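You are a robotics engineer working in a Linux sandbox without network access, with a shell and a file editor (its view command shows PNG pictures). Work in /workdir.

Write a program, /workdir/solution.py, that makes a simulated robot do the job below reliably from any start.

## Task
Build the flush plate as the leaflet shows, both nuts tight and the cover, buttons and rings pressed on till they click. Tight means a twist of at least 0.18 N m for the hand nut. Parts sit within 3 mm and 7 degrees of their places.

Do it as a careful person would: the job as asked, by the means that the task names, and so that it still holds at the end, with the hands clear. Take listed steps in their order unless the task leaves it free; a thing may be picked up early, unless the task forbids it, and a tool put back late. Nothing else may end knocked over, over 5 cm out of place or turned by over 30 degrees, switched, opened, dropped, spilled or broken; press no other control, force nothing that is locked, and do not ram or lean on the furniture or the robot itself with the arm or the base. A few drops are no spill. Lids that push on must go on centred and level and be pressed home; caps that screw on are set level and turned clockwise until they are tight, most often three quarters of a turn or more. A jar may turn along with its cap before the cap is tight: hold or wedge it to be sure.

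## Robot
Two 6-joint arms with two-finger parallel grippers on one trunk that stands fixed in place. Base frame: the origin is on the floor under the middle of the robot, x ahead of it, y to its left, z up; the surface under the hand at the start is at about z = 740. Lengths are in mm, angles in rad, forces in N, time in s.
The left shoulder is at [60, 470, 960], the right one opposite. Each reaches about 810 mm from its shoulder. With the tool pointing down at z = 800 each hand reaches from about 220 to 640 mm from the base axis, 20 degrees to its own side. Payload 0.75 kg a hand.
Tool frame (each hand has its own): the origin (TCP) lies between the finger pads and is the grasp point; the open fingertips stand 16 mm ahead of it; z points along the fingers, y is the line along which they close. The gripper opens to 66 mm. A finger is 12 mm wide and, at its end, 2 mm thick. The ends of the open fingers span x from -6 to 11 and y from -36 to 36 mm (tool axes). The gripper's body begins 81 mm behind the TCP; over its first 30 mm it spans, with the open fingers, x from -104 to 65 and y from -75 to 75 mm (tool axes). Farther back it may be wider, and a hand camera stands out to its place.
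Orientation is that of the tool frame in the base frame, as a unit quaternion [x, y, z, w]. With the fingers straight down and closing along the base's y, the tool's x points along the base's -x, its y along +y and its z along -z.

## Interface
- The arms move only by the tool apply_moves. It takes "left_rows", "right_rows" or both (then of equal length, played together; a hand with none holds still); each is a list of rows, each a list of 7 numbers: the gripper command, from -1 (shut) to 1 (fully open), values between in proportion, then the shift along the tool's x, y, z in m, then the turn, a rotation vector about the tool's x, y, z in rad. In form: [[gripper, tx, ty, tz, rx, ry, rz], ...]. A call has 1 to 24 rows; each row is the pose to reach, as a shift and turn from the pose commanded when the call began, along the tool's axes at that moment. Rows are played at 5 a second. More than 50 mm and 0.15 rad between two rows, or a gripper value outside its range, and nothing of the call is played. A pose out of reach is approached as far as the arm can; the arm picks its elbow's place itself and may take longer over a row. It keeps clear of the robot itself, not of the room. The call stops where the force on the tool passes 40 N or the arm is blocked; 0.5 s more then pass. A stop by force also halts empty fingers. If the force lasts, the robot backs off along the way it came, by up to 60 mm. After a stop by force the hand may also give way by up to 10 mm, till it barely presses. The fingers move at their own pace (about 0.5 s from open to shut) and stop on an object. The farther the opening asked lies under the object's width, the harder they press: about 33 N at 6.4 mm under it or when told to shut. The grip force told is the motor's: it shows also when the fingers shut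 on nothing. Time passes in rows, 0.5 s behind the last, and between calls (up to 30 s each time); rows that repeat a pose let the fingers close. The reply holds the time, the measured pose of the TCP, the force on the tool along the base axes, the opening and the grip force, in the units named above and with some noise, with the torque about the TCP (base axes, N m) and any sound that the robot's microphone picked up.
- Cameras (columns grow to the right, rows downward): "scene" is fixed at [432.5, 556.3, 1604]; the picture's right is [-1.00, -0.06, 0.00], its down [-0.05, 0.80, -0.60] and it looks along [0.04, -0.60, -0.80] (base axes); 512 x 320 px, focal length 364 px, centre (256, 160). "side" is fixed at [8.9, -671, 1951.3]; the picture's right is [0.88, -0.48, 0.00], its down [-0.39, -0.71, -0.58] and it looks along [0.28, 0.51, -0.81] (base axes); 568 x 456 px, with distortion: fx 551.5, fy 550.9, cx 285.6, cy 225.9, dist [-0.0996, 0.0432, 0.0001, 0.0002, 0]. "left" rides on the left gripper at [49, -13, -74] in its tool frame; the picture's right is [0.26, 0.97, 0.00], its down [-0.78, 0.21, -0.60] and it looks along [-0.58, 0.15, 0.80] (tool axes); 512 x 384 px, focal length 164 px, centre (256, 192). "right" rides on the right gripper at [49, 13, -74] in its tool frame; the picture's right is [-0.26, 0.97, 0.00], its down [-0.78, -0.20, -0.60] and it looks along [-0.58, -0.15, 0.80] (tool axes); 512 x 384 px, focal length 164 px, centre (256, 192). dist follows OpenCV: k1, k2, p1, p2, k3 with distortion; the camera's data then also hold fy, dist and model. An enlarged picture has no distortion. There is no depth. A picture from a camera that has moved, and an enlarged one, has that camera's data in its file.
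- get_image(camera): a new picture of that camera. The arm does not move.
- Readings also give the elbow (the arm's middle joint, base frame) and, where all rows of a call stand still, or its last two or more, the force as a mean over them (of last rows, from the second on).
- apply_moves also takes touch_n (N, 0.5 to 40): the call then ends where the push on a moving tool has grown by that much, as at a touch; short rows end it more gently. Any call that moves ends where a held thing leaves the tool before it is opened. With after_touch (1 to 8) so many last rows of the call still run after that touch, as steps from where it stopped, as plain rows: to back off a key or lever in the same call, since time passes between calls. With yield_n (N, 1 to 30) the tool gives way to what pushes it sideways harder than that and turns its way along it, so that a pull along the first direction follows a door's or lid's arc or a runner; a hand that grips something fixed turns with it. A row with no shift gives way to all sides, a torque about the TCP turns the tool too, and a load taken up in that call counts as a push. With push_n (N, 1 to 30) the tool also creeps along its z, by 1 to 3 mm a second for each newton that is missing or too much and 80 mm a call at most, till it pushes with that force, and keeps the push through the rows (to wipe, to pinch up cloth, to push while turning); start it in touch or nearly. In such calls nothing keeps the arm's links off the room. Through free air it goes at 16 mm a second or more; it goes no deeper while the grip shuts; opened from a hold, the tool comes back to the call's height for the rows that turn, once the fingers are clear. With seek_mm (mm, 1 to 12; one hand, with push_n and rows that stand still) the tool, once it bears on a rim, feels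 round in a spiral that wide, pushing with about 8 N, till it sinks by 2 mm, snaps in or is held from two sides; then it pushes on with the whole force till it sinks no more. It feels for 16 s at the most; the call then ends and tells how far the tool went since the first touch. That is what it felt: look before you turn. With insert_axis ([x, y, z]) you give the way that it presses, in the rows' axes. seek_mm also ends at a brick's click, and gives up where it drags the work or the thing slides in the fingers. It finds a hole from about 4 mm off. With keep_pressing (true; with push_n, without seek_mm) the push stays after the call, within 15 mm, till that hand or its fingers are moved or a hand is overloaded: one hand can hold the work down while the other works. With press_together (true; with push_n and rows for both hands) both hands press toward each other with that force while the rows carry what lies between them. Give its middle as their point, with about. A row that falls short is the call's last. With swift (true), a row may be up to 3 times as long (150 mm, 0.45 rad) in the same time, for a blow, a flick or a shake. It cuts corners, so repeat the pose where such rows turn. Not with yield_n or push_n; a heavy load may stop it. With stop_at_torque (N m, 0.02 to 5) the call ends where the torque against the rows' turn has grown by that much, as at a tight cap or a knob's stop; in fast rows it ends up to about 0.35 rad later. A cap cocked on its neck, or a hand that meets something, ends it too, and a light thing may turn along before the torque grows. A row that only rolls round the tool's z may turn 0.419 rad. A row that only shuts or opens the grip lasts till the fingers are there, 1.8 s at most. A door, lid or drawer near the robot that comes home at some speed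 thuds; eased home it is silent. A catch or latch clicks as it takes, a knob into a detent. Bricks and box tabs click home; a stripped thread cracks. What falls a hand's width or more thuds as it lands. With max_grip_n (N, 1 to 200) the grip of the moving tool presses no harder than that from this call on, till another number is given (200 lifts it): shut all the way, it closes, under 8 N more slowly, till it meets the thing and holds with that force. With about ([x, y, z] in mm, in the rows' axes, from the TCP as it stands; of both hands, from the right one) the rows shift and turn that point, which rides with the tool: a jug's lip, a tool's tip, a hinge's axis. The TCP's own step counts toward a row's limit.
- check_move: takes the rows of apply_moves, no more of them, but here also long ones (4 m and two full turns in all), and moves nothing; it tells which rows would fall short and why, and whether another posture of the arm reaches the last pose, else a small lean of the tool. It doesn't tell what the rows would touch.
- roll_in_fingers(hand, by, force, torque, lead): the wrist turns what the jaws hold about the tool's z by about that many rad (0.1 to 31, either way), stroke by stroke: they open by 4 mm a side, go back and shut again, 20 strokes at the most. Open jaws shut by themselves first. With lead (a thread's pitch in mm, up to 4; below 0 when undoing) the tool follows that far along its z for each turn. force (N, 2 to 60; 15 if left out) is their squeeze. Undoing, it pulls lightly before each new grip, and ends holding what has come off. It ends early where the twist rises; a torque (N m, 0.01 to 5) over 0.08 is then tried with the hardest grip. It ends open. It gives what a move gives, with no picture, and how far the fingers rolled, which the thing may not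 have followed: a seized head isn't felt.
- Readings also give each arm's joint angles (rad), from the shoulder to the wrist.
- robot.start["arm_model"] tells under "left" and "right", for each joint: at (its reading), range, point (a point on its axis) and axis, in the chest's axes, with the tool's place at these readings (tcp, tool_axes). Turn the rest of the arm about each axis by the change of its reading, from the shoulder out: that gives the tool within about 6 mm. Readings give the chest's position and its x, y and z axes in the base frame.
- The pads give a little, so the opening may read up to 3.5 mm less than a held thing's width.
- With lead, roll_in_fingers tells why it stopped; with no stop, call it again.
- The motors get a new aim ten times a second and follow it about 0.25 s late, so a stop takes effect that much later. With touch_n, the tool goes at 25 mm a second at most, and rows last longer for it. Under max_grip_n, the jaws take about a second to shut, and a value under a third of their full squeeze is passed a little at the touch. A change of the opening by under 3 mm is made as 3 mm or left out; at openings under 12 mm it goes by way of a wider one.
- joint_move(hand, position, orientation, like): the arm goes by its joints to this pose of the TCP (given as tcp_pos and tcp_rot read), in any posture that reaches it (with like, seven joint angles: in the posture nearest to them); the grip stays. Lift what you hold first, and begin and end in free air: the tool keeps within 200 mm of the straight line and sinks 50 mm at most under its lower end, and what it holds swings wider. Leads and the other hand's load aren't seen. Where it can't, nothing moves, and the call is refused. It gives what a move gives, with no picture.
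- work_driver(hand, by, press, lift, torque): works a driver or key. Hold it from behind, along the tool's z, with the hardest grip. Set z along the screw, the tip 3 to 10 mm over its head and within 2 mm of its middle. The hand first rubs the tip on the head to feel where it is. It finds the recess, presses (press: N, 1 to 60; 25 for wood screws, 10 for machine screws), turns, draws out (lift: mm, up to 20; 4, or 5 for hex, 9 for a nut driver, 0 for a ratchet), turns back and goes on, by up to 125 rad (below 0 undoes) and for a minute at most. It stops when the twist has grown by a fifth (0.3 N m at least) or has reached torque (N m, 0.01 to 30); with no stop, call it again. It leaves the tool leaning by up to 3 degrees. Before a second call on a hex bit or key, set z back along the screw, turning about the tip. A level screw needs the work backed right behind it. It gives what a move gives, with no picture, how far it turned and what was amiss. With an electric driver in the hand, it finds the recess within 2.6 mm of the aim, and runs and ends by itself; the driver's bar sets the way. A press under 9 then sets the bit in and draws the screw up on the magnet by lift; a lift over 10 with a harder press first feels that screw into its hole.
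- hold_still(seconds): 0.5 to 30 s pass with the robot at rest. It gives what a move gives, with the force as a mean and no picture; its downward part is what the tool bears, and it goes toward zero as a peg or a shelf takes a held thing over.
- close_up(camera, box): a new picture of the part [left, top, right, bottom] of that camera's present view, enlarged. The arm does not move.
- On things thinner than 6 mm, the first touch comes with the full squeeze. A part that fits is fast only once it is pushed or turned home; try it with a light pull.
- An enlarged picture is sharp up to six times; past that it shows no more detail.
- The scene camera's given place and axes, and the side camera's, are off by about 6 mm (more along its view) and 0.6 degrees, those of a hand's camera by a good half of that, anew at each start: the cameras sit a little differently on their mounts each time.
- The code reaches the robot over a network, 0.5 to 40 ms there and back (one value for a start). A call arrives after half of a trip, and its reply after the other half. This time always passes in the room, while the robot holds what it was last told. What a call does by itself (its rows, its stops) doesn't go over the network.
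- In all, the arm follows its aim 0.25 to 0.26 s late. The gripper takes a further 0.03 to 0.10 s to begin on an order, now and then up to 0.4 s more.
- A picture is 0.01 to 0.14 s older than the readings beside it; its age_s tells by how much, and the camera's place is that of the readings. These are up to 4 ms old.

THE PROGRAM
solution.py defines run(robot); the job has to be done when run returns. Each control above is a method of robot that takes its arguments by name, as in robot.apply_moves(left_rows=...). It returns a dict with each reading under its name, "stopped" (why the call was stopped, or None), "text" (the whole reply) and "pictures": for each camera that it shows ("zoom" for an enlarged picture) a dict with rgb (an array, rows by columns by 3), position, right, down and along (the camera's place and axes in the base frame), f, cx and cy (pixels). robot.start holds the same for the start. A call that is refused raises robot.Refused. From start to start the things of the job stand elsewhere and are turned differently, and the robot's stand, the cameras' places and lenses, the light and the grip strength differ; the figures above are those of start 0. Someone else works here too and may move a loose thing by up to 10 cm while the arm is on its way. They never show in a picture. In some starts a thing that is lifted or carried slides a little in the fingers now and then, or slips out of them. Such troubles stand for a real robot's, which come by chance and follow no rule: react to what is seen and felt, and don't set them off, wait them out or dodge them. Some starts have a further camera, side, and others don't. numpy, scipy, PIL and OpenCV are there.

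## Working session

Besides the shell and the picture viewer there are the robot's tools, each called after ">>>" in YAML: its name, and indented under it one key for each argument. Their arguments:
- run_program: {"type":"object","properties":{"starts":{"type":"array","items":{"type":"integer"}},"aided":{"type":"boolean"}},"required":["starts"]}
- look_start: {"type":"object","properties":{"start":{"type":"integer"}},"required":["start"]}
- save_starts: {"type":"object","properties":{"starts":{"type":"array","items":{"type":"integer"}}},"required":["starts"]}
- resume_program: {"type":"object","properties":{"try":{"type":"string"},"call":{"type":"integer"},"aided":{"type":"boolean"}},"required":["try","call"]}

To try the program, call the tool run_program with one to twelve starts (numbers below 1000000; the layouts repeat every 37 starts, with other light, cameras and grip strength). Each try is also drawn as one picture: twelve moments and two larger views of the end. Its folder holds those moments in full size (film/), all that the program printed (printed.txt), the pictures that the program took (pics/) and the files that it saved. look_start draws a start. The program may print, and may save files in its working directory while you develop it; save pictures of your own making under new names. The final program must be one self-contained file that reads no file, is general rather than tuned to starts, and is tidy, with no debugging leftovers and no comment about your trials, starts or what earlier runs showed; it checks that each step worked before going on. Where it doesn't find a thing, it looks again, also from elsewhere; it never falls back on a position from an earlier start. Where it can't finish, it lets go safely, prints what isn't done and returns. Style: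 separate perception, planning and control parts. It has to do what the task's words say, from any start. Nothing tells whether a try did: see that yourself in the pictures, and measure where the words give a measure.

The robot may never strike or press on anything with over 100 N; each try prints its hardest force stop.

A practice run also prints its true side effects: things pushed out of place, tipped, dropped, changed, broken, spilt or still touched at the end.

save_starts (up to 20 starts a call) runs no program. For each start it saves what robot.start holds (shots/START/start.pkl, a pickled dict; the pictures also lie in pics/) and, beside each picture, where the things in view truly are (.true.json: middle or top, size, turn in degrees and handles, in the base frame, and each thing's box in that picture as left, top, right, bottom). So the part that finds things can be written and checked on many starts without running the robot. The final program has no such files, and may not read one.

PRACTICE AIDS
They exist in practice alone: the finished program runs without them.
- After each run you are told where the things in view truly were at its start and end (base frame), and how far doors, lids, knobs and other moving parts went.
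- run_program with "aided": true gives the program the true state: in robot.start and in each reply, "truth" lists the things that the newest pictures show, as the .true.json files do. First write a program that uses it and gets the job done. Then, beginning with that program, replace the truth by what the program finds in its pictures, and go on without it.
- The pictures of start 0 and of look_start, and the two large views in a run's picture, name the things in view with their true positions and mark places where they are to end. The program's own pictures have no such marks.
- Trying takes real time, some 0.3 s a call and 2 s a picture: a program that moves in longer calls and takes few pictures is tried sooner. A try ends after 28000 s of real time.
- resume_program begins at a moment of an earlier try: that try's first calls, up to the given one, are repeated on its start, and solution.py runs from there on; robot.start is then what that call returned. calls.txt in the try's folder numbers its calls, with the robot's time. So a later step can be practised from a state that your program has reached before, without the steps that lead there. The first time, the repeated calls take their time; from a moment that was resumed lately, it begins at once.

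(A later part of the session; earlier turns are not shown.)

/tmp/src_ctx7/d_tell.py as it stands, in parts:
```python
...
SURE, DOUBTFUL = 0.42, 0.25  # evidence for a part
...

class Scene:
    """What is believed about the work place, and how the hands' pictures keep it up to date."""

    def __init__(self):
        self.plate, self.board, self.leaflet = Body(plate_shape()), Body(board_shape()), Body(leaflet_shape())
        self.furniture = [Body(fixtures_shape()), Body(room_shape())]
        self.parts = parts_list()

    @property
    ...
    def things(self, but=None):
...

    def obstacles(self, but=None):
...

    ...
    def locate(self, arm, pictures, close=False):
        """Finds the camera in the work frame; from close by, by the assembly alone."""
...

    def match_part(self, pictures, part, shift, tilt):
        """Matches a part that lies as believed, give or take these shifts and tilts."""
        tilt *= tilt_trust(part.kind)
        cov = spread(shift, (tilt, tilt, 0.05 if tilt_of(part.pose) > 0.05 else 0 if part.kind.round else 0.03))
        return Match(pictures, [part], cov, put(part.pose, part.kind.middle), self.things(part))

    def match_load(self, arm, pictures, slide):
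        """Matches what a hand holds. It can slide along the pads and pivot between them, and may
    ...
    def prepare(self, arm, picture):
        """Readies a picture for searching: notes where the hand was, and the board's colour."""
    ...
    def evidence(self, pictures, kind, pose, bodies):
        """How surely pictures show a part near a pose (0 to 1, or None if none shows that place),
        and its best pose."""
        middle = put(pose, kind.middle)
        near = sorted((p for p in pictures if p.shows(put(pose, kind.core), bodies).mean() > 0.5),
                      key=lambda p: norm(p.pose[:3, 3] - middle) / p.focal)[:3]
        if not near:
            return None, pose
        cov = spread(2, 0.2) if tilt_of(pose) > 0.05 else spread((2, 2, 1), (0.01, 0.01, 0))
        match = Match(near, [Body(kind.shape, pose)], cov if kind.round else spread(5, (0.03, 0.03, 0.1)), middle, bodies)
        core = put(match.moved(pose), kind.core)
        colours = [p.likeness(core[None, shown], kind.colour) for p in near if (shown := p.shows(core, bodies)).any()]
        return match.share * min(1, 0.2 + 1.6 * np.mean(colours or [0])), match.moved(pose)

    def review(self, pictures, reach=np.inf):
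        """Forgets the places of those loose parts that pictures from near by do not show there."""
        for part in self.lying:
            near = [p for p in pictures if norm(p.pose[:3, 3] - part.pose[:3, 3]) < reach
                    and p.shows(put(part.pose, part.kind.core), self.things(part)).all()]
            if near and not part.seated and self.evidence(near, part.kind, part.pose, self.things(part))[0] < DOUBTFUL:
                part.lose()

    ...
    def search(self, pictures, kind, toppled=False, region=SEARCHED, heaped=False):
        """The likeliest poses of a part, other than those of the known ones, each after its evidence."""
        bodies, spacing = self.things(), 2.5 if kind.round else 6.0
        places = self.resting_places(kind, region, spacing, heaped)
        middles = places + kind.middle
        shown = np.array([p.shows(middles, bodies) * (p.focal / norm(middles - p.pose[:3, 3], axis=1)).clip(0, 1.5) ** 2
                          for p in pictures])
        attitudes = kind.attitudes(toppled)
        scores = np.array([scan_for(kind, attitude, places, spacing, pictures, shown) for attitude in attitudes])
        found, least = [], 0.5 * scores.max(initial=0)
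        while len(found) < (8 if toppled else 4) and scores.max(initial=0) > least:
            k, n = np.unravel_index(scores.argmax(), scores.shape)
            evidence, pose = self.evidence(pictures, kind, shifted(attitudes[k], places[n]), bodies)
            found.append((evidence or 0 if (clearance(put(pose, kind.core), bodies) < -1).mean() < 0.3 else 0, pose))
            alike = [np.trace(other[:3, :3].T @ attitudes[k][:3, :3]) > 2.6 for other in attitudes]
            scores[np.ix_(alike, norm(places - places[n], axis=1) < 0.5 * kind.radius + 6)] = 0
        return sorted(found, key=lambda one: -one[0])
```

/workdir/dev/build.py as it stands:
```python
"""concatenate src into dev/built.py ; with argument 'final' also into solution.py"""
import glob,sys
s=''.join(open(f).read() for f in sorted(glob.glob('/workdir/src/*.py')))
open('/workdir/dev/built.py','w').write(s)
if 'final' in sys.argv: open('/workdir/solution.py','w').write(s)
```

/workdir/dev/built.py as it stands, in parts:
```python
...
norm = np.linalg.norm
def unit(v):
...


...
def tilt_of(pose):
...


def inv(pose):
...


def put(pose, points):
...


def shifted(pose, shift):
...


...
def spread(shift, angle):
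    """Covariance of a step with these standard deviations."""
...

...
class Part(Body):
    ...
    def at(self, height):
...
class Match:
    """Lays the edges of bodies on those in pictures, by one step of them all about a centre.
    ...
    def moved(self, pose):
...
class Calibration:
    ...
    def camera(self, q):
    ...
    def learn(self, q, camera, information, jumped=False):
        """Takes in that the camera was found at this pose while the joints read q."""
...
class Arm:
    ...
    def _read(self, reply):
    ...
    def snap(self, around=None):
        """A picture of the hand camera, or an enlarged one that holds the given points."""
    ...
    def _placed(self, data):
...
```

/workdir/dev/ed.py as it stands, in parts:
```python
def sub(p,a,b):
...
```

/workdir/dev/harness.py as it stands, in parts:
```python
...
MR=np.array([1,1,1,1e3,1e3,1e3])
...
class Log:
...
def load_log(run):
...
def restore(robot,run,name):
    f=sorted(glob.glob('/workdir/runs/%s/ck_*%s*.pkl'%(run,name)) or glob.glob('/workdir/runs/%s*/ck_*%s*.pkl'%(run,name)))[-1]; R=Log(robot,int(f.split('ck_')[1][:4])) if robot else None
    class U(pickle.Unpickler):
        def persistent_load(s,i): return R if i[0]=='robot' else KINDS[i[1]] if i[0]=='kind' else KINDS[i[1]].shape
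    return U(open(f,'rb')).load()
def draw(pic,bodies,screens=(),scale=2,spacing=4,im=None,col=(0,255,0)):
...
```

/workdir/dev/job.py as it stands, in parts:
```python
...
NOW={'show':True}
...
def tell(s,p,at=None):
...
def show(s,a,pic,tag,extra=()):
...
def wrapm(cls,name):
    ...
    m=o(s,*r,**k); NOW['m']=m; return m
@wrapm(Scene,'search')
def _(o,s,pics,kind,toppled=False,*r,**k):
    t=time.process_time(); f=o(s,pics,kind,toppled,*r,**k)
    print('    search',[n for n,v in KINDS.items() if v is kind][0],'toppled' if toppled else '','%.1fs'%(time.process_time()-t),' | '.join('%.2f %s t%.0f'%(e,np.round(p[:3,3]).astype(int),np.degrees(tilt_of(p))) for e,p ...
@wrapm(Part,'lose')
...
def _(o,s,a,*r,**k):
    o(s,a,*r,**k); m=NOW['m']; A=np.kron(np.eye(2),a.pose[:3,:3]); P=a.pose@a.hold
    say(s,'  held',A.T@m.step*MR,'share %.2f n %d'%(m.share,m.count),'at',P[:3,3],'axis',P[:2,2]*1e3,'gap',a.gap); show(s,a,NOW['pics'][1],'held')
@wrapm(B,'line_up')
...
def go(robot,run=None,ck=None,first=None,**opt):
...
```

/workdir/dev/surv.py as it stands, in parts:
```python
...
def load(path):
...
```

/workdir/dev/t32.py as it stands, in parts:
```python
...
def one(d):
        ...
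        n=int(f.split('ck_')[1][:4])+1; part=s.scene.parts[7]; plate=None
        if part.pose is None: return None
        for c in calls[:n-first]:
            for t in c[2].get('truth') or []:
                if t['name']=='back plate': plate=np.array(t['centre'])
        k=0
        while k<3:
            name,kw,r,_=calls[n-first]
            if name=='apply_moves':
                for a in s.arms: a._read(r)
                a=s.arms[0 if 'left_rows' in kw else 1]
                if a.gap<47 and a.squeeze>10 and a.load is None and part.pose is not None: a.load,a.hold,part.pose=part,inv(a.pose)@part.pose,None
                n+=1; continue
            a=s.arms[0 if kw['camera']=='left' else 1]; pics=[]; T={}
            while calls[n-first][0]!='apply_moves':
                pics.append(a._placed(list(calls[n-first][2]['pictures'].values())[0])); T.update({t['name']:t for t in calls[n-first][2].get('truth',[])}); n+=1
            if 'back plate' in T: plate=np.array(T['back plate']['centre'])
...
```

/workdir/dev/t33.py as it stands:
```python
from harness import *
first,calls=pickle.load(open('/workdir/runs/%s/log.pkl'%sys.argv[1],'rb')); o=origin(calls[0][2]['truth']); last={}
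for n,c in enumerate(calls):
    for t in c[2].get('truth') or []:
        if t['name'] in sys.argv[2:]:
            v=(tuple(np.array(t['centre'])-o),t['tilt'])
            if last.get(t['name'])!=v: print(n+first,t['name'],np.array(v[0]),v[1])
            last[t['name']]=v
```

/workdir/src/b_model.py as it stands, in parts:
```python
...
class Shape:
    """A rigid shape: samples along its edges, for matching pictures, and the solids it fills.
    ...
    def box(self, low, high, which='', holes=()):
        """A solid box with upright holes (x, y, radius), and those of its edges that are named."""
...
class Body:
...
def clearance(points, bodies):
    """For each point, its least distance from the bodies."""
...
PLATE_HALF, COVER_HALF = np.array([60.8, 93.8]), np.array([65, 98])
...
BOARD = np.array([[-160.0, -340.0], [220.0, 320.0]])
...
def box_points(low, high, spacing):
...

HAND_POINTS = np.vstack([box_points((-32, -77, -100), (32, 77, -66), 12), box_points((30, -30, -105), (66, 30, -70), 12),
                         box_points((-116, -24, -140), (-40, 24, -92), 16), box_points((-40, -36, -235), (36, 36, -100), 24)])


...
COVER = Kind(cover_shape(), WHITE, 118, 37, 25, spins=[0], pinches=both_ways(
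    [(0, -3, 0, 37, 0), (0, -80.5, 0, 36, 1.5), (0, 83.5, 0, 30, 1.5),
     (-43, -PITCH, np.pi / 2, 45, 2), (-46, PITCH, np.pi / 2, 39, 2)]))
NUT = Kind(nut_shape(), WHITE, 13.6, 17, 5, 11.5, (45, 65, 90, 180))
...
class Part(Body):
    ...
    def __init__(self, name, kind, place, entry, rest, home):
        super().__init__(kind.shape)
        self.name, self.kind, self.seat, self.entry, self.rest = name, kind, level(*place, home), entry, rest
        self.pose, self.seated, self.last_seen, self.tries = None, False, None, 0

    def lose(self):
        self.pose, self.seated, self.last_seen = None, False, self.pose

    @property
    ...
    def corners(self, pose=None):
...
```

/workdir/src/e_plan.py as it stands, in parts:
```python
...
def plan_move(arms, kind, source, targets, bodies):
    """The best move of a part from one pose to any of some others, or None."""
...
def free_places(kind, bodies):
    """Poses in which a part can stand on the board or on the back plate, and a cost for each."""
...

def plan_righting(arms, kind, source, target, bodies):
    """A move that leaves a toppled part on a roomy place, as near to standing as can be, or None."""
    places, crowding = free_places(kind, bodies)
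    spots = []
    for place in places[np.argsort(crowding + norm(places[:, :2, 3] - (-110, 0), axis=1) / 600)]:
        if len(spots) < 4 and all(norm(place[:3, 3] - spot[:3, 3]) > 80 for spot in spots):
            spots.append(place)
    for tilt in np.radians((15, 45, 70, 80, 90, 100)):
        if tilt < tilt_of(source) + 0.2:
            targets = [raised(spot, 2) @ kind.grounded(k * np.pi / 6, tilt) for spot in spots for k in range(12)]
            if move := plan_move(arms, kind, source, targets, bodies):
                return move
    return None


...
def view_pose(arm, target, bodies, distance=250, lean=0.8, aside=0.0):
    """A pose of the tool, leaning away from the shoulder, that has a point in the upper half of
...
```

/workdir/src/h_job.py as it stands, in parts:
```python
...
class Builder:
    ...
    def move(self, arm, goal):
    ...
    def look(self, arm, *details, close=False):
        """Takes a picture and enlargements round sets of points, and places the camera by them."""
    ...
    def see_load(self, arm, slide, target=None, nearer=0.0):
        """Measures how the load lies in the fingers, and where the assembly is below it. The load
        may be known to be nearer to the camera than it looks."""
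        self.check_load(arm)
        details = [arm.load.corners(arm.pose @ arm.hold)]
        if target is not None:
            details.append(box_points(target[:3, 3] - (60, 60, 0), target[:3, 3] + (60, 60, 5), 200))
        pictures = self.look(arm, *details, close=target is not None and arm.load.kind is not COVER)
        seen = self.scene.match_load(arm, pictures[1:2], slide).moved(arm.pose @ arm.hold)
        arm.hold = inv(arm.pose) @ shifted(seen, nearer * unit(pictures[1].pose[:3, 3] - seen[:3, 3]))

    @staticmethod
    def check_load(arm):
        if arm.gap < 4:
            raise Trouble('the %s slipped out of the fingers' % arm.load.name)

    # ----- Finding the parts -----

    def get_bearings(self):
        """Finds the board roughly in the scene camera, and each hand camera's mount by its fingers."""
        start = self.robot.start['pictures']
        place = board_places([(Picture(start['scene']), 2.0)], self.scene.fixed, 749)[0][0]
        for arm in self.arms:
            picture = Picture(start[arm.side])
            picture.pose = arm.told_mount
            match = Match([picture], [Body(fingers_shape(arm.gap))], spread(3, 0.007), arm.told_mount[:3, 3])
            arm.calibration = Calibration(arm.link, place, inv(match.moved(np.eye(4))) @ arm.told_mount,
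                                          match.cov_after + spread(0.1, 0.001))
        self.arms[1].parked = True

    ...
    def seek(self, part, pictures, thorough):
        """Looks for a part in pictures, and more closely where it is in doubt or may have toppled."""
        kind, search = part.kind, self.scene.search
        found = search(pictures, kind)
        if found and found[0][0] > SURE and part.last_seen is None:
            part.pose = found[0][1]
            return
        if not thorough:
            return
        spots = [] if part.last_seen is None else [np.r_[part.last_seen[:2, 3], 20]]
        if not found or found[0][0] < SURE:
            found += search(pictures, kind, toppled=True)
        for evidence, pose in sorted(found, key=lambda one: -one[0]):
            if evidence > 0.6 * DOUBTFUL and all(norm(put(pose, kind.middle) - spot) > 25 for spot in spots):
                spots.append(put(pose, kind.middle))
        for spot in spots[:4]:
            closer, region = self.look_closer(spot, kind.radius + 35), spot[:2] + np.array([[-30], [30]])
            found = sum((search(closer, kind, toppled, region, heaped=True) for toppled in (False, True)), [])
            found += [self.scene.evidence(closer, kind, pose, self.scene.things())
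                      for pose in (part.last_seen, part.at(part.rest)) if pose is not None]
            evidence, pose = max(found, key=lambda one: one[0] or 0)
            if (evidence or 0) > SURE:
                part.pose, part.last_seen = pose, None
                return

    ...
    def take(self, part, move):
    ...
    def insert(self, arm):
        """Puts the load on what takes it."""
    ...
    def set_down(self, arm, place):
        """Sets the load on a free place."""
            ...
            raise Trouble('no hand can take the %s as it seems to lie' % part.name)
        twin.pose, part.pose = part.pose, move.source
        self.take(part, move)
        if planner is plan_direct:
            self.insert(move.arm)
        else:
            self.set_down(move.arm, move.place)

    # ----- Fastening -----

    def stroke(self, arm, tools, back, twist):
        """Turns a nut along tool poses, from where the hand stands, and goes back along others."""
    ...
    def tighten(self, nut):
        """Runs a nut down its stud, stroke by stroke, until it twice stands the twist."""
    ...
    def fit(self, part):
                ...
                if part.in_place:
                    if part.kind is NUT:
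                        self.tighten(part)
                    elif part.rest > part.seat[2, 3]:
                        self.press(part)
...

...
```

```bash
cd /workdir; grep "search NUT\|SURVEY\|CLOSER" runs/041_start45/o.txt | cut -c1-150; grep -h "search NUT\|SURVEY\|CLOSER" runs/036_start8/o.txt runs/038_start23/o.txt | cut -c1-150; sed -n 525,545p runs/041_start46/o.txt | cut -c1-150; cd dev; PYTHONPATH=$PYTHONPATH:. python t33.py 041_start46 "hand nut" | tail -5; ls ../runs/041_start46/*closer*
```

```text
[0] SURVEY 0
    search NUT  2.2s 0.67 [-105   19    0] t0
    search NUT  2.4s 0.21 [-146  333   -9] t0 | 0.20 [ 108 -454   -8] t0 | 0.19 [ 117 -461   -9] t0
    search NUT  2.5s 0.21 [-146  333   -9] t0 | 0.20 [ 108 -454   -8] t0 | 0.19 [ 117 -461   -9] t0
    search NUT toppled 42.9s 0.48 [-176  180    5] t87 | 0.44 [-154  207    5] t91 | 0.41 [-153  263    6] t93
[49] CLOSER [-167.35  179.84    5.07] 48.6
    search NUT  0.2s 0.12 [-173  197  -10] t0
    search NUT toppled 1.2s 0.36 [-154  211    3] t94 | 0.35 [-176  211    4] t82 | 0.32 [-177  186    7] t82
[59] CLOSER [-162.61  207.2     5.05] 48.6
    search NUT  0.4s 0.14 [-174  223  -10] t0 | 0.13 [-174  211   -9] t0 | 0.10 [-184  187   -9] t0
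    search NUT toppled 1.3s 0.37 [-155  233    6] t94 | 0.34 [-176  237    4] t81 | 0.30 [-154  195    5] t95
[68] CLOSER [-161.79  262.56    5.27] 48.6
    search NUT  0.1s 
    search NUT toppled 1.4s 0.20 [-157  236    5] t101 | 0.20 [-156  276    5] t99 | 0.20 [-178  274   -1] t67
[77] CLOSER [-161.79  289.88    5.42] 48.6
    search NUT  0.2s 0.15 [-152  324    0] t0
    search NUT toppled 1.5s 0.30 [-180  280    0] t74 | 0.25 [-159  291    6] t102 | 0.23 [-180  262    0] t74
[218] SURVEY 0
    search NUT  2.9s 0.23 [-146  333   -9] t0 | 0.21 [ 116 -460   -8] t0 | 0.09 [  54 -189   37] t0
    search NUT  2.2s 0.23 [-146  333   -9] t0 | 0.21 [ 116 -460   -8] t0 | 0.09 [  54 -189   37] t0
    search NUT toppled 43.5s 0.51 [-153  208    5] t91 | 0.50 [-153  263    6] t94 | 0.43 [-153  278    6] t94
[267] CLOSER [-161.91  207.7     4.99] 48.6
    search NUT  0.5s 0.13 [-177  198   -9] t0 | 0.12 [-182  187   -9] t0 | 0.11 [-177  221  -10] t0
    search NUT toppled 1.3s 0.29 [-156  223    3] t93 | 0.26 [-156  179    3] t92 | 0.24 [-180  235    4] t92
[277] CLOSER [-161.71  262.48    5.2 ] 48.6
    search NUT  0.4s 0.12 [-175  231  -10] t0 | 0.11 [-175  292  -10] t0
    search NUT toppled 1.5s 0.21 [-158  289    5] t103 | 0.20 [-179  277   -1] t59 | 0.20 [-157  271    5] t105
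[286] CLOSER [  88.58 -452.46    3.74] 48.6
    search NUT  0.6s 0.11 [ 120 -449   -9] t0 | 0.11 [ 120 -468   -9] t0 | 0.09 [  93 -477   -9] t0
    search NUT toppled 1.9s 0.23 [  92 -453    1] t64 | 0.21 [  90 -479    2] t64 | 0.20 [ 105 -449    1] t59
[296] CLOSER [-146.36  333.29   -0.49] 48.6
    search NUT  0.2s 0.29 [-146  330   -9] t0
    search NUT toppled 1.7s 0.62 [-147  322   -2] t55 | 0.61 [-147  322   -2] t54 | 0.37 [-147  341   11] t122
[588] CLOSER [ 0.  0. 25.] 65
[0] SURVEY 0
    search NUT  1.8s 0.67 [-105   19    0] t0
    search NUT  1.9s 0.21 [ 117 -459   -8] t0 | 0.21 [-148  332   -9] t0 | 0.16 [ 114 -377   -9] t0
    search NUT  1.7s 0.21 [ 117 -459   -8] t0 | 0.21 [-148  332   -9] t0 | 0.16 [ 114 -377   -9] t0
    search NUT toppled 31.7s 0.65 [-147  321    0] t57 | 0.45 [-178  288    6] t91 | 0.39 [-179  215    4] t91
[49] CLOSER [-147.36  328.63    4.84] 48.6
    search NUT  0.2s 0.24 [-147  332   -9] t0
    search NUT toppled 1.3s 0.47 [-147  322   -1] t57 | 0.29 [-140  336   -2] t41 | 0.28 [-145  338   -5] t31
[0] SURVEY 0
    search NUT  1.7s 0.65 [-121  221    0] t0
    search NUT  1.8s 0.28 [-138  333   -9] t0 | 0.12 [-121 -354   -9] t0 | 0.05 [-5 39  7] t0
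    search NUT  2.0s 0.28 [-138  333   -9] t0 | 0.12 [-121 -354   -9] t0 | 0.05 [-5 39  7] t0
    search NUT toppled 31.6s 0.53 [-177 -272    5] t87 | 0.40 [-178 -256    6] t92 | 0.38 [-154  225    5] t91
[49] CLOSER [-168.9  -272.76    5.2 ] 48.6
    search NUT  0.2s 0.12 [-176 -255   -9] t0
    search NUT toppled 1.1s 0.29 [-155 -274    3] t93 | 0.28 [-178 -266    5] t82 | 0.28 [-155 -259    3] t92
[58] CLOSER [-162.66  224.75    4.85] 48.6
    search NUT  0.3s 0.15 [-122  221    1] t0 | 0.05 [-158  255    1] t0
    search NUT toppled 1.3s 0.72 [-123  221    1] t2 | 0.36 [-155  235    3] t90 | 0.32 [-178  237    6] t86
[220] SURVEY 0
    search NUT  2.5s 0.29 [-138  333   -9] t0 | 0.13 [-121 -354   -9] t0 | 0.11 [ 32 -28   8] t0
    search NUT  2.0s 0.29 [-138  333   -9] t0 | 0.13 [-121 -354   -9] t0 | 0.11 [ 32 -28   8] t0
    search NUT toppled 31.0s 0.68 [-136  322   -1] t62 | 0.54 [-154  184    6] t92 | 0.50 [-154  223    5] t91
[269] CLOSER [-137.55  329.84    2.84] 48.6
    search NUT  0.2s 0.27 [-139  332   -8] t0
    search NUT toppled 1.5s 0.67 [-137  322    0] t63 | 0.66 [-137  322    0] t63 | 0.29 [-141  327   -4] t31
    search NUT  0.1s 
    search NUT toppled 0.8s 0.28 [  92 -196    5] t56 | 0.25 [  89 -177    9] t60 | 0.25 [  91 -220   10] t59
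[2012] CLOSER [  98.64 -143.55   11.92] 48.6
      locate right [ -5.8   -0.89  -0.23   2.18 -28.9   -1.64] share 0.75 n 561
    search NUT  0.0s 
    search NUT toppled 0.8s 0.32 [  91 -159    5] t58 | 0.29 [  90 -174    9] t59 | 0.29 [  89 -132    9] t58
[2021] TAKE small flush button right tilt 5 w 34 cost 0.0 from [ -35.81 -136.61    0.05] to [  0. -42.  35.]
[2024]   part small flush button [ 1.02 -0.05 -0.62  0.18  0.62 -0.  ] share 0.83 n 288 [ -34.8  -136.66   -0.56]
     truth small flush button [ -37. -137.   12.] yaw -84.0 tilt 0 [ 0. 24.]
[2028]     up 3 h 2.0 [ 0.33  0.29  0.    8.76 -8.28 -0.87]
[2030]     low 2 h 0.8 [  1.1    0.3    0.    12.07 -17.26  -1.86] Fz 3.2
[2034]   held [-1.35 -0.18 -0.77 -3.45 -4.25  0.2 ] share 0.84 n 297 at [ -33.72 -134.95   28.46] axis [  3.62 -10.13] gap 32.2
   DROP small flush button [ -32.74 -134.81   84.91]
   HEARD 'thud'
Trying again: the right arm did not get through: dropped.
[2037] SURVEY 0
    search SMALL_BUTTON  2.1s 0.77 [ -35 -136    0] t0
    search NUT  1.7s 0.17 [ -37 -136    0] t0 | 0.14 [-9 57 47] t0 | 0.13 [-16  30  46] t0
    search SMALL_BUTTON  1.5s 0.77 [ -35 -136    0] t0
[2086] CLOSER [ -18.63 -102.78   20.  ] 52
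    search SMALL_BUTTON  0.2s 0.72 [ -35 -135    0] t0
2270 hand nut [-48. -62.  16.] 180
2271 hand nut [41. -1. 26.] 0
2271 hand nut [-48. -62.  16.] 180
2272 hand nut [41. -1. 26.] 0
2272 hand nut [-48. -62.  16.] 180
../runs/041_start46/v0164_closer.jpg
../runs/041_start46/v0173_closer.jpg
../runs/041_start46/v0249_closer.jpg
../runs/041_start46/v0258_closer.jpg
../runs/041_start46/v0442_closer.jpg
../runs/041_start46/v0501_closer.jpg
../runs/041_start46/v0560_closer.jpg
../runs/041_start46/v0619_closer.jpg
../runs/041_start46/v0678_closer.jpg
../runs/041_start46/v0737_closer.jpg
../runs/041_start46/v0796_closer.jpg
../runs/041_start46/v0855_closer.jpg
../runs/041_start46/v0914_closer.jpg
../runs/041_start46/v1054_closer.jpg
../runs/041_start46/v1064_closer.jpg
../runs/041_start46/v1074_closer.jpg
../runs/041_start46/v1084_closer.jpg
../runs/041_start46/v1161_closer.jpg
../runs/041_start46/v1280_closer.jpg
../runs/041_start46/v1339_closer.jpg
../runs/041_start46/v1398_closer.jpg
../runs/041_start46/v1457_closer.jpg
../runs/041_start46/v1516_closer.jpg
../runs/041_start46/v1575_closer.jpg
../runs/041_start46/v1634_closer.jpg
../runs/041_start46/v1693_closer.jpg
../runs/041_start46/v1752_closer.jpg
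../runs/041_start46/v1811_closer.jpg
../runs/041_start46/v1985_closer.jpg
../runs/041_start46/v1994_closer.jpg
../runs/041_start46/v2003_closer.jpg
../runs/041_start46/v2012_closer.jpg
../runs/041_start46/v2021_closer.jpg
../runs/041_start46/v2096_closer.jpg
../runs/041_start46/v2105_closer.jpg
../runs/041_start46/v2114_closer.jpg
../runs/041_start46/v2123_closer.jpg
../runs/041_start46/v2132_closer.jpg
```

View /workdir/runs/041_start46/v0442_closer.jpg

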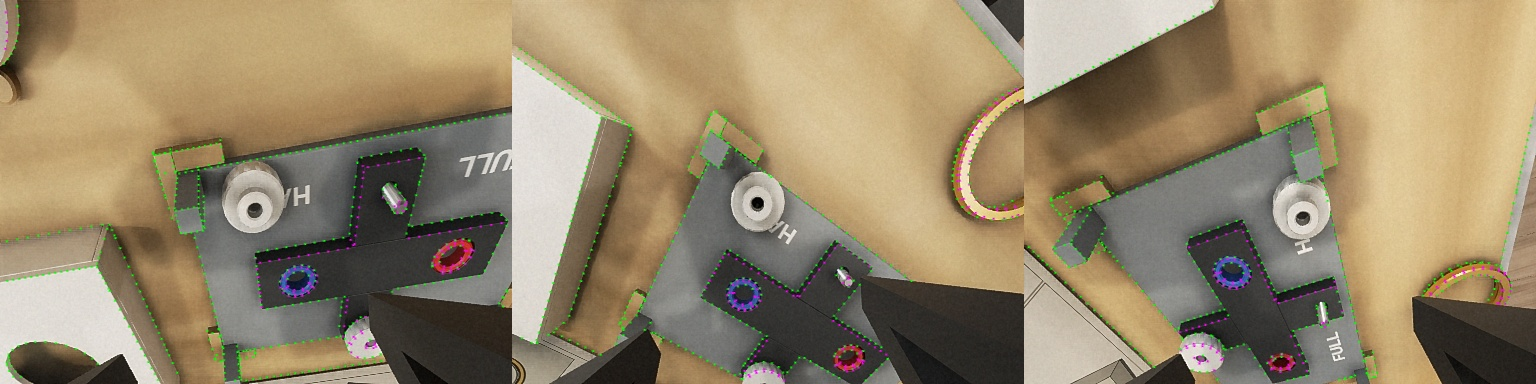

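```bash
cd /workdir; cp -r src /tmp/src_ctx8; cat dev/ed.py; cd dev; cat > /tmp/e1.py <<'EOF'
import os,sys; sys.path.insert(0,'/workdir/dev'); os.chdir('/workdir')
from ed import sub
sub('src/b_model.py','''HAND_POINTS = np.vstack([box_points((-32, -77, -100), (32, 77, -66), 12), box_points((30, -30, -105), (66, 30, -70), 12),
                         box_points((-116, -24, -140), (-40, 24, -92), 16), box_points((-40, -36, -235), (36, 36, -100), 24)])
''','''# Boxes round the gripper's body, its camera, its bracket and the wrist, and how finely to sample each.
HAND_BOXES = [((-32, -77, -100), (32, 77, -66), 12), ((30, -30, -105), (66, 30, -70), 12),
              ((-116, -24, -140), (-40, 24, -92), 16), ((-40, -36, -235), (36, 36, -100), 24)]
HAND_POINTS = np.vstack([box_points(*box) for box in HAND_BOXES])


def hand_shape():
    shape = Shape()
    for low, high, _ in HAND_BOXES:
        shape.box(low, high)
    return shape
''')
sub('src/b_model.py','''        self.pose, self.seated, self.last_seen, self.tries = None, False, None, 0

    def lose(self):
        self.pose, self.seated, self.last_seen = None, False, self.pose
''','''        self.pose, self.seated, self.secured, self.tries = None, False, False, 0
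        self.last_seen, self.sought_at = None, []

    def lose(self):
        self.pose, self.seated, self.last_seen, self.sought_at = None, False, self.pose, []
''')
sub('src/d_tell.py','''    def match_part(self, pictures, part, shift, tilt):''','''    def locate_by_load(self, arm, pictures):
        """Finds a hand by its load, in the other hand's pictures."""
        (fingers, load), camera = self.hand(arm), arm.calibration.camera(arm.q)
        screens = self.things() + [fingers, Body(hand_shape(), arm.pose)]
        match = Match(pictures, [load], spread(3, 0.015), camera[:3, 3], screens)
        if match.share > 0.4:
            arm.calibration.learn(arm.q, match.moved(camera), match.information, norm(match.step[:3]) > 1.5)
        return match

    def match_part(self, pictures, part, shift, tilt):''')
sub('src/d_tell.py','''        cov = spread(2, 0.2) if tilt_of(pose) > 0.05 else spread((2, 2, 1), (0.01, 0.01, 0))
        match = Match(near, [Body(kind.shape, pose)], cov if kind.round else spread(5, (0.03, 0.03, 0.1)), middle, bodies)
''','''        if kind.round:
            covs = [spread(2, 0.2) if tilt_of(pose) > 0.05 else spread((2, 2, 1), (0.01, 0.01, 0))]
        else:
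            covs = [spread(5, (tilt, tilt, 0.1)) for tilt in (0.03, 0.15, 0.25)]
        match = None
        for cov in covs:
            trial = Match(near, [Body(kind.shape, pose)], cov, middle, bodies)
            match = trial if match is None or trial.share > match.share + 0.08 else match
            if match.share > 0.6:
                break
''')
sub('src/d_tell.py','''    def review(self, pictures, reach=np.inf):''','''    def restfulness(self, kind, pose):
        """How far it is to be believed (0 to 1) that a part rests in a pose, neither afloat nor sunk in."""
        if (clearance(put(pose, kind.core), self.things()) < -1).mean() > 0.3:
            return 0.0
        gap = clearance(put(pose, kind.shape.edges[:, :3]), self.obstacles()).min()
        return 1 - 0.3 * np.clip(abs(gap) - (1.5 if kind.round else 4), 0, 1.5)

    def review(self, pictures, reach=np.inf):''')
sub('src/d_tell.py','''            found.append((evidence or 0 if (clearance(put(pose, kind.core), bodies) < -1).mean() < 0.3 else 0, pose))
''','''            found.append(((evidence or 0) * self.restfulness(kind, pose), pose))
''')
sub('src/e_plan.py','''def plan_righting(arms''','''def plan_aside(arms, kind, source, bodies):
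    """A move to a roomy place on the board near by, or None."""
    places, costs = free_places(kind, bodies)
    costs += norm(places[:, :3, 3] - source[:3, 3], axis=1) / 200 + places[:, 2, 3]
    return plan_move(arms, kind, source, places[np.argsort(costs)[:12:3]], bodies)


def plan_righting(arms''')
sub('src/h_job.py','''        self.check_load(arm)
        details = [arm.load.corners(arm.pose @ arm.hold)]
        if target is not None:
            details.append(box_points(target[:3, 3] - (60, 60, 0), target[:3, 3] + (60, 60, 5), 200))
        pictures = self.look(arm, *details, close=target is not None and arm.load.kind is not COVER)
        seen = self.scene.match_load(arm, pictures[1:2], slide).moved(arm.pose @ arm.hold)
        arm.hold = inv(arm.pose) @ shifted(seen, nearer * unit(pictures[1].pose[:3, 3] - seen[:3, 3]))
''','''        self.check_load(arm)
        details = [arm.load.corners(arm.pose @ arm.hold)]
        hides_plate = arm.load.kind is COVER and norm(details[0].mean(0)[:2]) < 40
        if target is not None:
            details.append(box_points(target[:3, 3] - (60, 60, 0), target[:3, 3] + (60, 60, 5), 200))
        picture = arm.snap(details[0]) if hides_plate else self.look(arm, *details, close=target is not None)[1]
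        seen = self.scene.match_load(arm, [picture], slide).moved(arm.pose @ arm.hold)
        arm.hold = inv(arm.pose) @ shifted(seen, nearer * unit(picture.pose[:3, 3] - seen[:3, 3]))
        if hides_plate:
            self.watch(arm)

    def watch(self, arm):
        """The other hand looks from the side at a load and at the assembly under it."""
        other = next(other for other in self.arms if other is not arm)
        hand = self.scene.hand(arm) + [Body(hand_shape(), arm.pose)]
        if other.parked:
            other.parked, other.opening = False, other.OPEN
            spot = (0, 50 * np.sign(other.link.shoulder[1]), 30)
            self.move(other, view_pose(other, spot, self.scene.obstacles() + hand, 290))
        pictures = [other.snap(), other.snap(box_points((*-COVER_HALF, 0), (*COVER_HALF, 90), 999))]
        for picture in pictures:
            picture.screens = hand
        self.scene.locate(other, pictures, close=True)
        pictures[1].screens = self.scene.hand(other)
        self.scene.locate_by_load(arm, pictures[1:])
''')
sub('src/h_job.py','''        spots = [] if part.last_seen is None else [np.r_[part.last_seen[:2, 3], 20]]
        if not found or found[0][0] < SURE:
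            found += search(pictures, kind, toppled=True)
        for evidence, pose in sorted(found, key=lambda one: -one[0]):
            if evidence > 0.6 * DOUBTFUL and all(norm(put(pose, kind.middle) - spot) > 25 for spot in spots):
                spots.append(put(pose, kind.middle))
        for spot in spots[:4]:
            closer, region''','''        toppled = [] if found and found[0][0] > SURE else search(pictures, kind, toppled=True)
        for spot in spots_to_check(part, found, toppled):
            part.sought_at.append(spot)
            closer, region''')
sub('src/d_tell.py','''class Scene:''','''def spots_to_check(part, *finds):
    """Where to look more closely for a part: where it was last, then the best of each list of
    finds in turn, first those that have not been looked at yet."""
    def apart(spot, others):
        return all(norm(spot - other) > 25 for other in others)

    ranked = [(rank, put(pose, part.kind.middle)) for found in finds
              for rank, (evidence, pose) in enumerate(found) if evidence > 0.6 * DOUBTFUL]
    spots = [] if part.last_seen is None else [np.r_[part.last_seen[:2, 3], 20]]
    for _, spot in sorted(ranked, key=lambda one: (not apart(one[1], part.sought_at), one[0])):
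        if apart(spot, spots):
            spots.append(spot)
    return spots[:4]


class Scene:''')
sub('src/h_job.py','''    # ----- Fastening -----
''','''    def secure(self):
        """Moves away from the board's front edge what a jolt could tip over it and off the counter."""
        for part in self.scene.lying:
            margin = put(part.pose, part.kind.middle)[0] - BOARD[0, 0]
            if margin < 1 + part.kind.height / 8 and not part.secured:
                part.secured = True
                if move := plan_aside(self.arms, part.kind, part.pose, self.scene.obstacles(part)):
                    self.take(part, move)
                    self.set_down(move.arm, move.place)

    # ----- Fastening -----
''')
sub('src/h_job.py','''                    if part.kind is NUT:
                        self.tighten(part)''','''                    if part.kind is NUT:
                        self.secure()
                        self.tighten(part)''')
EOF
python /tmp/e1.py; python build.py; grep -n "toppled" ../src/h_job.py
```

```text
def sub(p,a,b):
    p='/workdir/'+p; s=open(p).read(); assert s.count(a)==1,(p,a,s.count(a)); open(p,'w').write(s.replace(a,b))
125:        """Looks for a part in pictures, and more closely where it is in doubt or may have toppled."""
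133:        toppled = [] if found and found[0][0] > SURE else search(pictures, kind, toppled=True)
134:        for spot in spots_to_check(part, found, toppled):
137:            found = sum((search(closer, kind, toppled, region, heaped=True) for toppled in (False, True)), [])
198:        tool_in_part, toppled = inv(part.pose) @ move.take, tilt_of(part.pose) > 0.05
202:        pictures = self.see_part(arm, part, *((2, 0.05) if toppled else ()))
```

```bash
cd /workdir/dev; python - <<'EOF'
from ed import sub
sub('src/d_tell.py','match.information, norm(match.step[:3]) > 1.5)','match.information)')
sub('src/h_job.py','''        toppled = [] if found and found[0][0] > SURE else search(pictures, kind, toppled=True)
        for spot in spots_to_check(part, found, toppled):''','''        fallen = [] if found and found[0][0] > SURE else search(pictures, kind, toppled=True)
        for spot in spots_to_check(part, found, fallen):''')
sub('dev/harness.py','''    return U(open(f,'rb')).load()''','''    job=U(open(f,'rb')).load()
    for p in job.scene.parts: p.__dict__.setdefault('secured',False); p.__dict__.setdefault('sought_at',[])
    return job''')
sub('dev/job.py','''@wrapm(Scene,'search')''','''@wrapm(Scene,'locate_by_load')
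def _(o,s,a,pics):
    m=o(s,a,pics); print('      watch',m.step*MR,'share %.2f n %d'%(m.share,m.count),'sd',np.sqrt(np.diag(m.cov_after))*MR)
    if NOW['show']: cv2.imwrite('v%04d_watch.jpg'%a.robot.n,draw(pics[0],s.things()+s.hand(a),scale=2,spacing=6)[...,::-1])
    return m
@wrapm(Scene,'search')''')
sub('dev/job.py','''show(s,a,NOW['pics'][1],'held')''','''show(s,a,m.pictures[0],'held')
    if a.load.kind is COVER: print('     believed',put(P,Z*18.5)); tell(s,a.load); print('     plate',[np.array(t['centre'])-s.o for t in getattr(s.robot,'last_truth',[]) if t['name']=='back plate'])''')
EOF
python build.py; cat > t34.py <<'EOF'
"""closer-look search offline: run ck first-call last-call part"""
from harness import *
run,ck,a0,a1,name=sys.argv[1:6]; a0=int(a0); a1=int(a1)
s=restore(None,run,ck); first,calls=load_log(run)
part=[p for p in s.scene.parts if p.name==name][0]; part.pose=None
if ck=='fit_cross':
    import job; B=Builder; s.robot=type('R',(),dict(start=calls[0][2]))(); 
n=int(sorted(glob.glob('/workdir/runs/%s/ck_*%s*.pkl'%(run,ck)))[-1].split('ck_')[1][:4])+1; closer=[]
while n<=a1:
    nm,kw,r,_=calls[n-first]
    if nm=='apply_moves':
        for a in s.arms: a._read(r)
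        n+=1; continue
    a=s.arms[0 if kw['camera']=='left' else 1]; pics=[]
    while n<=a1 and calls[n-first][0]!='apply_moves':
        pics.append(a._placed(list(calls[n-first][2]['pictures'].values())[0])); n+=1
    s.scene.locate(a,pics[:1] if len(pics)>3 else pics)
    if n>a0: closer.append(s.scene.prepare(a,pics[1]))
spot=np.array(eval(sys.argv[6])); region=spot[:2]+np.array([[-30],[30]])
best=[]
for top in (False,True):
    f=s.scene.search(closer,part.kind,top,region,heaped=True); best+=f
    print(len(closer),' | '.join('%.2f %s t%.0f'%(e,np.round(put(p,part.kind.middle)).astype(int),np.degrees(tilt_of(p))) for e,p in f[:5]))
part.pose=max(best,key=lambda o:o[0])[1]
for pl in (plan_direct,plan_relay,plan_righting):
    t=time.time(); m=pl(s.arms,part.kind,part.pose,part.at(part.rest+2),s.scene.obstacles(part)); print(pl.__name__,m and (m.arm.side,m.cost,np.degrees(m.grip.tilt),m.place[:3,3],np.degrees(tilt_of(m.place))),'%.1fs'%(time.time()-t))
EOF
PYTHONPATH=$PYTHONPATH:. python t34.py 041_start46 fit_near 433 442 "near hand nut" "(-46,-62)";  PYTHONPATH=$PYTHONPATH:. python t34.py 041_start43 fit_cross 125 133 "cross brace" "(-6,85)"
```

```text
0 
0 
      locate left [  5.35  -3.68  -4.73   4.69 -19.71  -1.22] share 0.67 n 170
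      locate left [-0.95 -1.84  2.71  7.41  0.75  2.3 ] share 0.65 n 392
      locate left [-0.4  -0.3  -0.93 -0.39  0.87 -0.96] share 0.75 n 251
      locate right [  2.63  -3.81  -1.28  27.14   0.21 -45.52] share 0.68 n 172
      locate right [-0.21  0.71 -0.33  4.9   5.45  0.06] share 0.74 n 266
      locate right [-1.69 -0.89  2.49 -5.52 -3.37 -1.27] share 0.58 n 224
    search BRACE  1.1s 0.81 [-14  85  26] t21 | 0.27 [-9 88 21] t3
3 0.81 [-12  85  30] t21 | 0.27 [-8 88 26] t3
    search BRACE toppled 0.0s 
3 
plan_direct ('left', np.float64(1.102766690208725), np.float64(14.999999999999998), array([ 0.,  0., 10.]), np.float64(0.0)) 0.1s
plan_relay ('left', np.float64(2.4256200505569208), np.float64(10.0), array([ 40., 272.,   0.]), np.float64(8.537736462515939e-07)) 3.6s
plan_righting ('left', np.float64(0.7721559930705665), np.float64(14.999999999999998), array([-119.35, -105.12,   15.98]), np.float64(15.000000000000094)) 3.2sTraceback (most recent call last):
  File "/workdir/dev/t34.py", line 24, in <module>
    part.pose=max(best,key=lambda o:o[0])[1]
              ~~~^^^^^^^^^^^^^^^^^^^^^^^^
ValueError: max() iterable argument is empty
```

```bash
cd /workdir/dev; PYTHONPATH=$PYTHONPATH:. python t34.py 041_start46 0383 433 442 "near hand nut" "(-46,-62)"; PYTHONPATH=$PYTHONPATH:. python t34.py 041_start46 0383 492 501 "near hand nut" "(-46,-62)" | head -2
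```

```text
3 0.40 [-47 -62  11] t0
3 0.64 [-47 -62  17] t179 | 0.42 [-47 -62  11] t1 | 0.41 [-47 -62  11] t1 | 0.30 [-47 -62  11] t9 | 0.27 [-47 -61  11] t11
plan_direct None 0.7s
plan_relay None 0.6s
plan_righting ('left', np.float64(5.453110767119911), np.float64(50.0), array([-63.99,  48.  ,  20.88]), np.float64(70.0)) 32.6s
3 0.43 [-47 -62  11] t0
3 0.63 [-47 -62  17] t179 | 0.45 [-47 -62  11] t0 | 0.44 [-47 -62  11] t1 | 0.44 [-47 -62  11] t1 | 0.30 [-47 -62  11] t8
```

```bash
cd /workdir/dev; python - <<'EOF'
from ed import sub
sub('src/e_plan.py','''    for place in places[np.argsort(crowding + norm(places[:, :2, 3] - (-110, 0), axis=1) / 600)]:''','''    for place in places[np.argsort(crowding + norm(places[:, :2, 3] - (-110, 0), axis=1) / 600 + places[:, 2, 3])]:''')
EOF
python build.py; cat > ../solution.py <<'EOF'
import sys,os; sys.path.insert(0,'/workdir/dev')
from job import *
def run(robot):
    go(robot,run='041_start51',ck='fit_cover',until='large flush button')
EOF
```

```text
(no output)
```

>>> resume_program:
  try: "041_start51"
  call: 581
  aided: true

```text
start 51: the program ran to its end; ended at 940 s after 70 calls; force stops 0; side effects: none; picture: runs/042_start51/film.png
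truly, at the start (base frame, mm): cross brace middle [707.0, 255.0, 764.0], turned -90.0 degrees; red push rod middle [579.0, 153.0, 766.0], turned 31.0 degrees; return spring middle [511.0, 324.0, 756.0], turned -113.0 degrees; blue push rod middle [570.0, 332.0, 766.0], turned 108.0 degrees; return spring middle [418.0, 236.0, 756.0], turned -98.0 degrees; hand nut middle [483.0, 217.0, 757.0], turned 4.0 degrees; large flush button middle [455.0, -71.0, 761.0], turned 34.0 degrees; hand nut middle [470.0, 17.0, 757.0], turned 132.0 degrees; small flush button middle [458.0, -181.0, 761.0], turned 75.0 degrees; cover plate middle [596.0, -219.0, 767.0], turned -90.0 degrees; large trim ring middle [598.0, 248.0, 754.0], turned -169.0 degrees; small trim ring middle [443.0, -302.0, 754.0], turned -58.0 degrees; back plate middle [572.0, 15.0, 769.0], turned -90.0 degrees; flush plate board middle [602.0, 5.0, 749.0], turned -90.0 degrees
truly, at the end (base frame, mm): cross brace middle [573.0, 11.0, 762.0], turned -90.0 degrees; red push rod middle [572.0, 54.0, 774.0], turned 20.0 degrees; return spring middle [573.0, 53.0, 774.0], turned -153.0 degrees; blue push rod middle [573.0, -30.0, 774.0], turned 10.0 degrees; return spring middle [573.0, -30.0, 774.0], turned 170.0 degrees; hand nut middle [530.0, 12.0, 775.0], turned -33.0 degrees; large flush button middle [456.0, -75.0, 761.0], turned 34.0 degrees; hand nut middle [614.0, 12.0, 775.0], turned 86.0 degrees; small flush button middle [459.0, -185.0, 761.0], turned 75.0 degrees; cover plate middle [572.0, 12.0, 777.0], turned -90.0 degrees; large trim ring middle [598.0, 245.0, 754.0], turned -169.0 degrees; small trim ring middle [444.0, -306.0, 754.0], turned -58.0 degrees; back plate middle [572.0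, 12.0, 769.0], turned -90.0 degrees; flush plate board middle [603.0, 1.0, 749.0], turned -90.0 degrees; flush plate leaflet middle [734.0, -58.0, 897.0], turned -90.0 degrees; guest soap middle [485.0, -380.0, 751.0], turned -90.0 degrees
truly, parts that move: green guest tray left inner wall turns from 90 (shut) to 0 (open) degrees: -0 at the start, -0 to -0 on the way, -0 at the end; green guest tray left front ear turns from 90 (shut) to 0 (open) degrees: -0 at the start, -0 to -0 on the way, -0 at the end
 calls 651 MB 136
```

```bash
cd /workdir; cut -c1-190 runs/042_start51/o.txt; ls runs/042_start51/*.jpg
```

```text
[581] INSPECT
[581] CLOSER [ 0.  0. 25.] 65
    evidence BRACE [0. 0. 8.] 0.68 [ 0.28 -0.27  7.77]
    evidence NUT [42.  0. 18.] 0.71 [41.71  0.21 18.39]
    evidence NUT [-42.   0.  18.] 0.72 [-42.21   0.33  18.69]
    evidence RED_ROD [ 0. 42.  8.] 0.76 [-0.25 42.07  8.22]
    evidence BLUE_ROD [  0. -42.   8.] 0.74 [  0.24 -41.66   8.04]
    evidence SPRING [ 0. 42. 18.] 0.73 [ 0.59 41.93 18.59]
    evidence SPRING [  0. -42.  18.] 0.68 [  1.19 -41.51  18.36]
[590] FIT cover plate cpu 2 06:26:07 clock None
[590] TAKE cover plate right tilt 30 w 36 cost 3.1 from [  24.07 -234.23    0.06] to [ 0.  0. 12.]
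[595]   part cover plate [ 0.66 -0.82  0.66  1.45 -0.29  7.75] share 0.77 n 286 [  24.74 -235.02    0.72]
     truth cover plate [  25. -237.   18.] yaw -90.0 tilt 0 [ 0. 37.]
[597]     up 1 h 4.9 [-0.48 -0.39  0.   -7.2  -5.93 -4.8 ]
[601]     low 4 h -1.0 [-0.09  0.43  0.   -2.41 -8.8   2.81] Fz 2.6
[605]   held [ -1.02  -0.02  -0.09 -11.87 -10.47 -21.01] share 0.77 n 185 at [  17.3  -234.04   18.94] axis [10.31 -5.99] gap 34.8
     believed [  17.49 -234.15   37.44]
     truth cover plate [  19. -236.   38.] yaw -88.0 tilt 1 [18. 58.]
     plate []
      locate left [ 1.2   0.26  0.58  4.66 -3.08  1.91] share 0.65 n 730
      watch [ 1.32  1.31 -1.94  3.03  0.   -5.12] share 0.74 n 503 sd [0.2  0.15 0.2  0.95 0.93 1.06]
[610]   held [ 0.04 -0.08  0.22 -2.18 -1.79 -2.43] share 0.66 n 186 at [-1.19 -1.17 60.3 ] axis [20.98  6.09] gap 34.8
     believed [-0.81 -1.06 78.79]
     truth cover plate [-2. -3. 80.] yaw -90.0 tilt 2 [ 59. 101.]
     plate [array([ 0., -3., 20.])]
[612]     up 1 h 3.1 [ 0.57  0.59  0.   12.67 -9.74 -0.97]
      locate left [ 0.13 -0.02 -0.35  0.35 -0.31 -0.55] share 0.63 n 481
      watch [-0.76  0.42  0.24 -0.81  1.02 -1.32] share 0.75 n 551 sd [0.14 0.11 0.16 0.86 0.84 0.85]
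[615]   held [ 0.    0.04 -0.02  1.14 -2.39  0.84] share 0.73 n 185 at [-0.66  0.11 44.11] axis [ 4.78 10.34] gap 34.8
     believed [-0.57  0.3  62.61]
     truth cover plate [-2. -2. 63.] yaw -90.0 tilt 1 [43. 84.]
     plate [array([ 0., -3., 20.])]
[620]     up 5 h 8.1 [ 0.83  0.16  0.    1.66 -4.2  -3.96]
[627]     low 7 h 0.1 [-1.21  1.45  0.    3.36  2.17  6.16] Fz 2.7
      locate left [ 0.13 -0.15  0.19 -0.16  0.36 -0.05] share 0.48 n 165
      watch [-0.61  0.34  0.23 -1.19 -0.47 -1.82] share 0.79 n 569 sd [0.12 0.1  0.17 0.95 0.92 0.82]
[631]   held [ 0.01  0.15 -0.19  3.25 -6.15  0.5 ] share 0.75 n 185 at [ 1.08 -0.53  9.85] axis [-6.76  4.5 ] gap 34.8
     believed [ 0.95 -0.44 28.35]
     truth cover plate [ 0. -3. 29.] yaw -90.0 tilt 0 [10. 48.]
     plate [array([ 0., -3., 20.])]
[635]   part cover plate [-0.24  0.39  0.    4.55  3.66 -1.59] share 0.81 n 286 [ 0.77 -0.05  9.85]
     truth cover plate [ 0. -3. 29.] yaw -90.0 tilt 0 [10. 47.]
[635] PRESS cover plate
      locate left [ 0.44 -0.01 -0.03  0.35  0.81 -0.76] share 0.59 n 369
[642]     up 1 h 4.1 [-0.17  0.51  0.    0.37 -3.7  -2.41]
   HEARD 'snap'
[651]   part cover plate [-0.78  0.31 -0.95 -1.06  1.77  6.96] share 0.79 n 398 [-0.04  0.24  8.9 ]
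     truth cover plate [ 0. -3. 28.] yaw -90.0 tilt 0 [ 9. 46.]
runs/042_start51/v0590_closer.jpg
runs/042_start51/v0595_part.jpg
runs/042_start51/v0605_held.jpg
runs/042_start51/v0610_held.jpg
runs/042_start51/v0610_watch.jpg
runs/042_start51/v0615_held.jpg
runs/042_start51/v0615_watch.jpg
runs/042_start51/v0631_held.jpg
runs/042_start51/v0631_watch.jpg
runs/042_start51/v0635_part.jpg
runs/042_start51/v0651_part.jpg
```

View /workdir/runs/042_start51/v0615_watch.jpg

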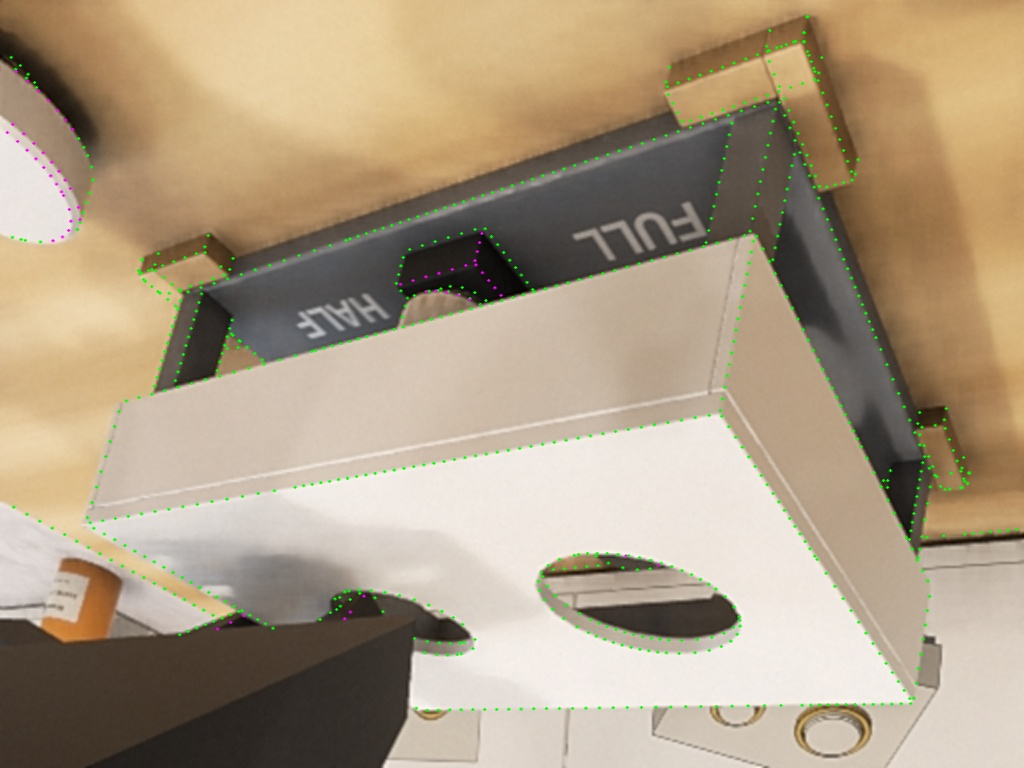

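```bash
cd /workdir
cat > solution.py <<'EOF'
import sys,os; sys.path.insert(0,'/workdir/dev')
from job import *
def run(robot):
    n=int(os.getcwd().split('start')[-1])
    drops={52:{'cross brace':1},58:{'near hand nut':1,'large flush button':1}}.get(n,{})
    go(robot,drops=drops)
EOF
```

```text
(no output)
```

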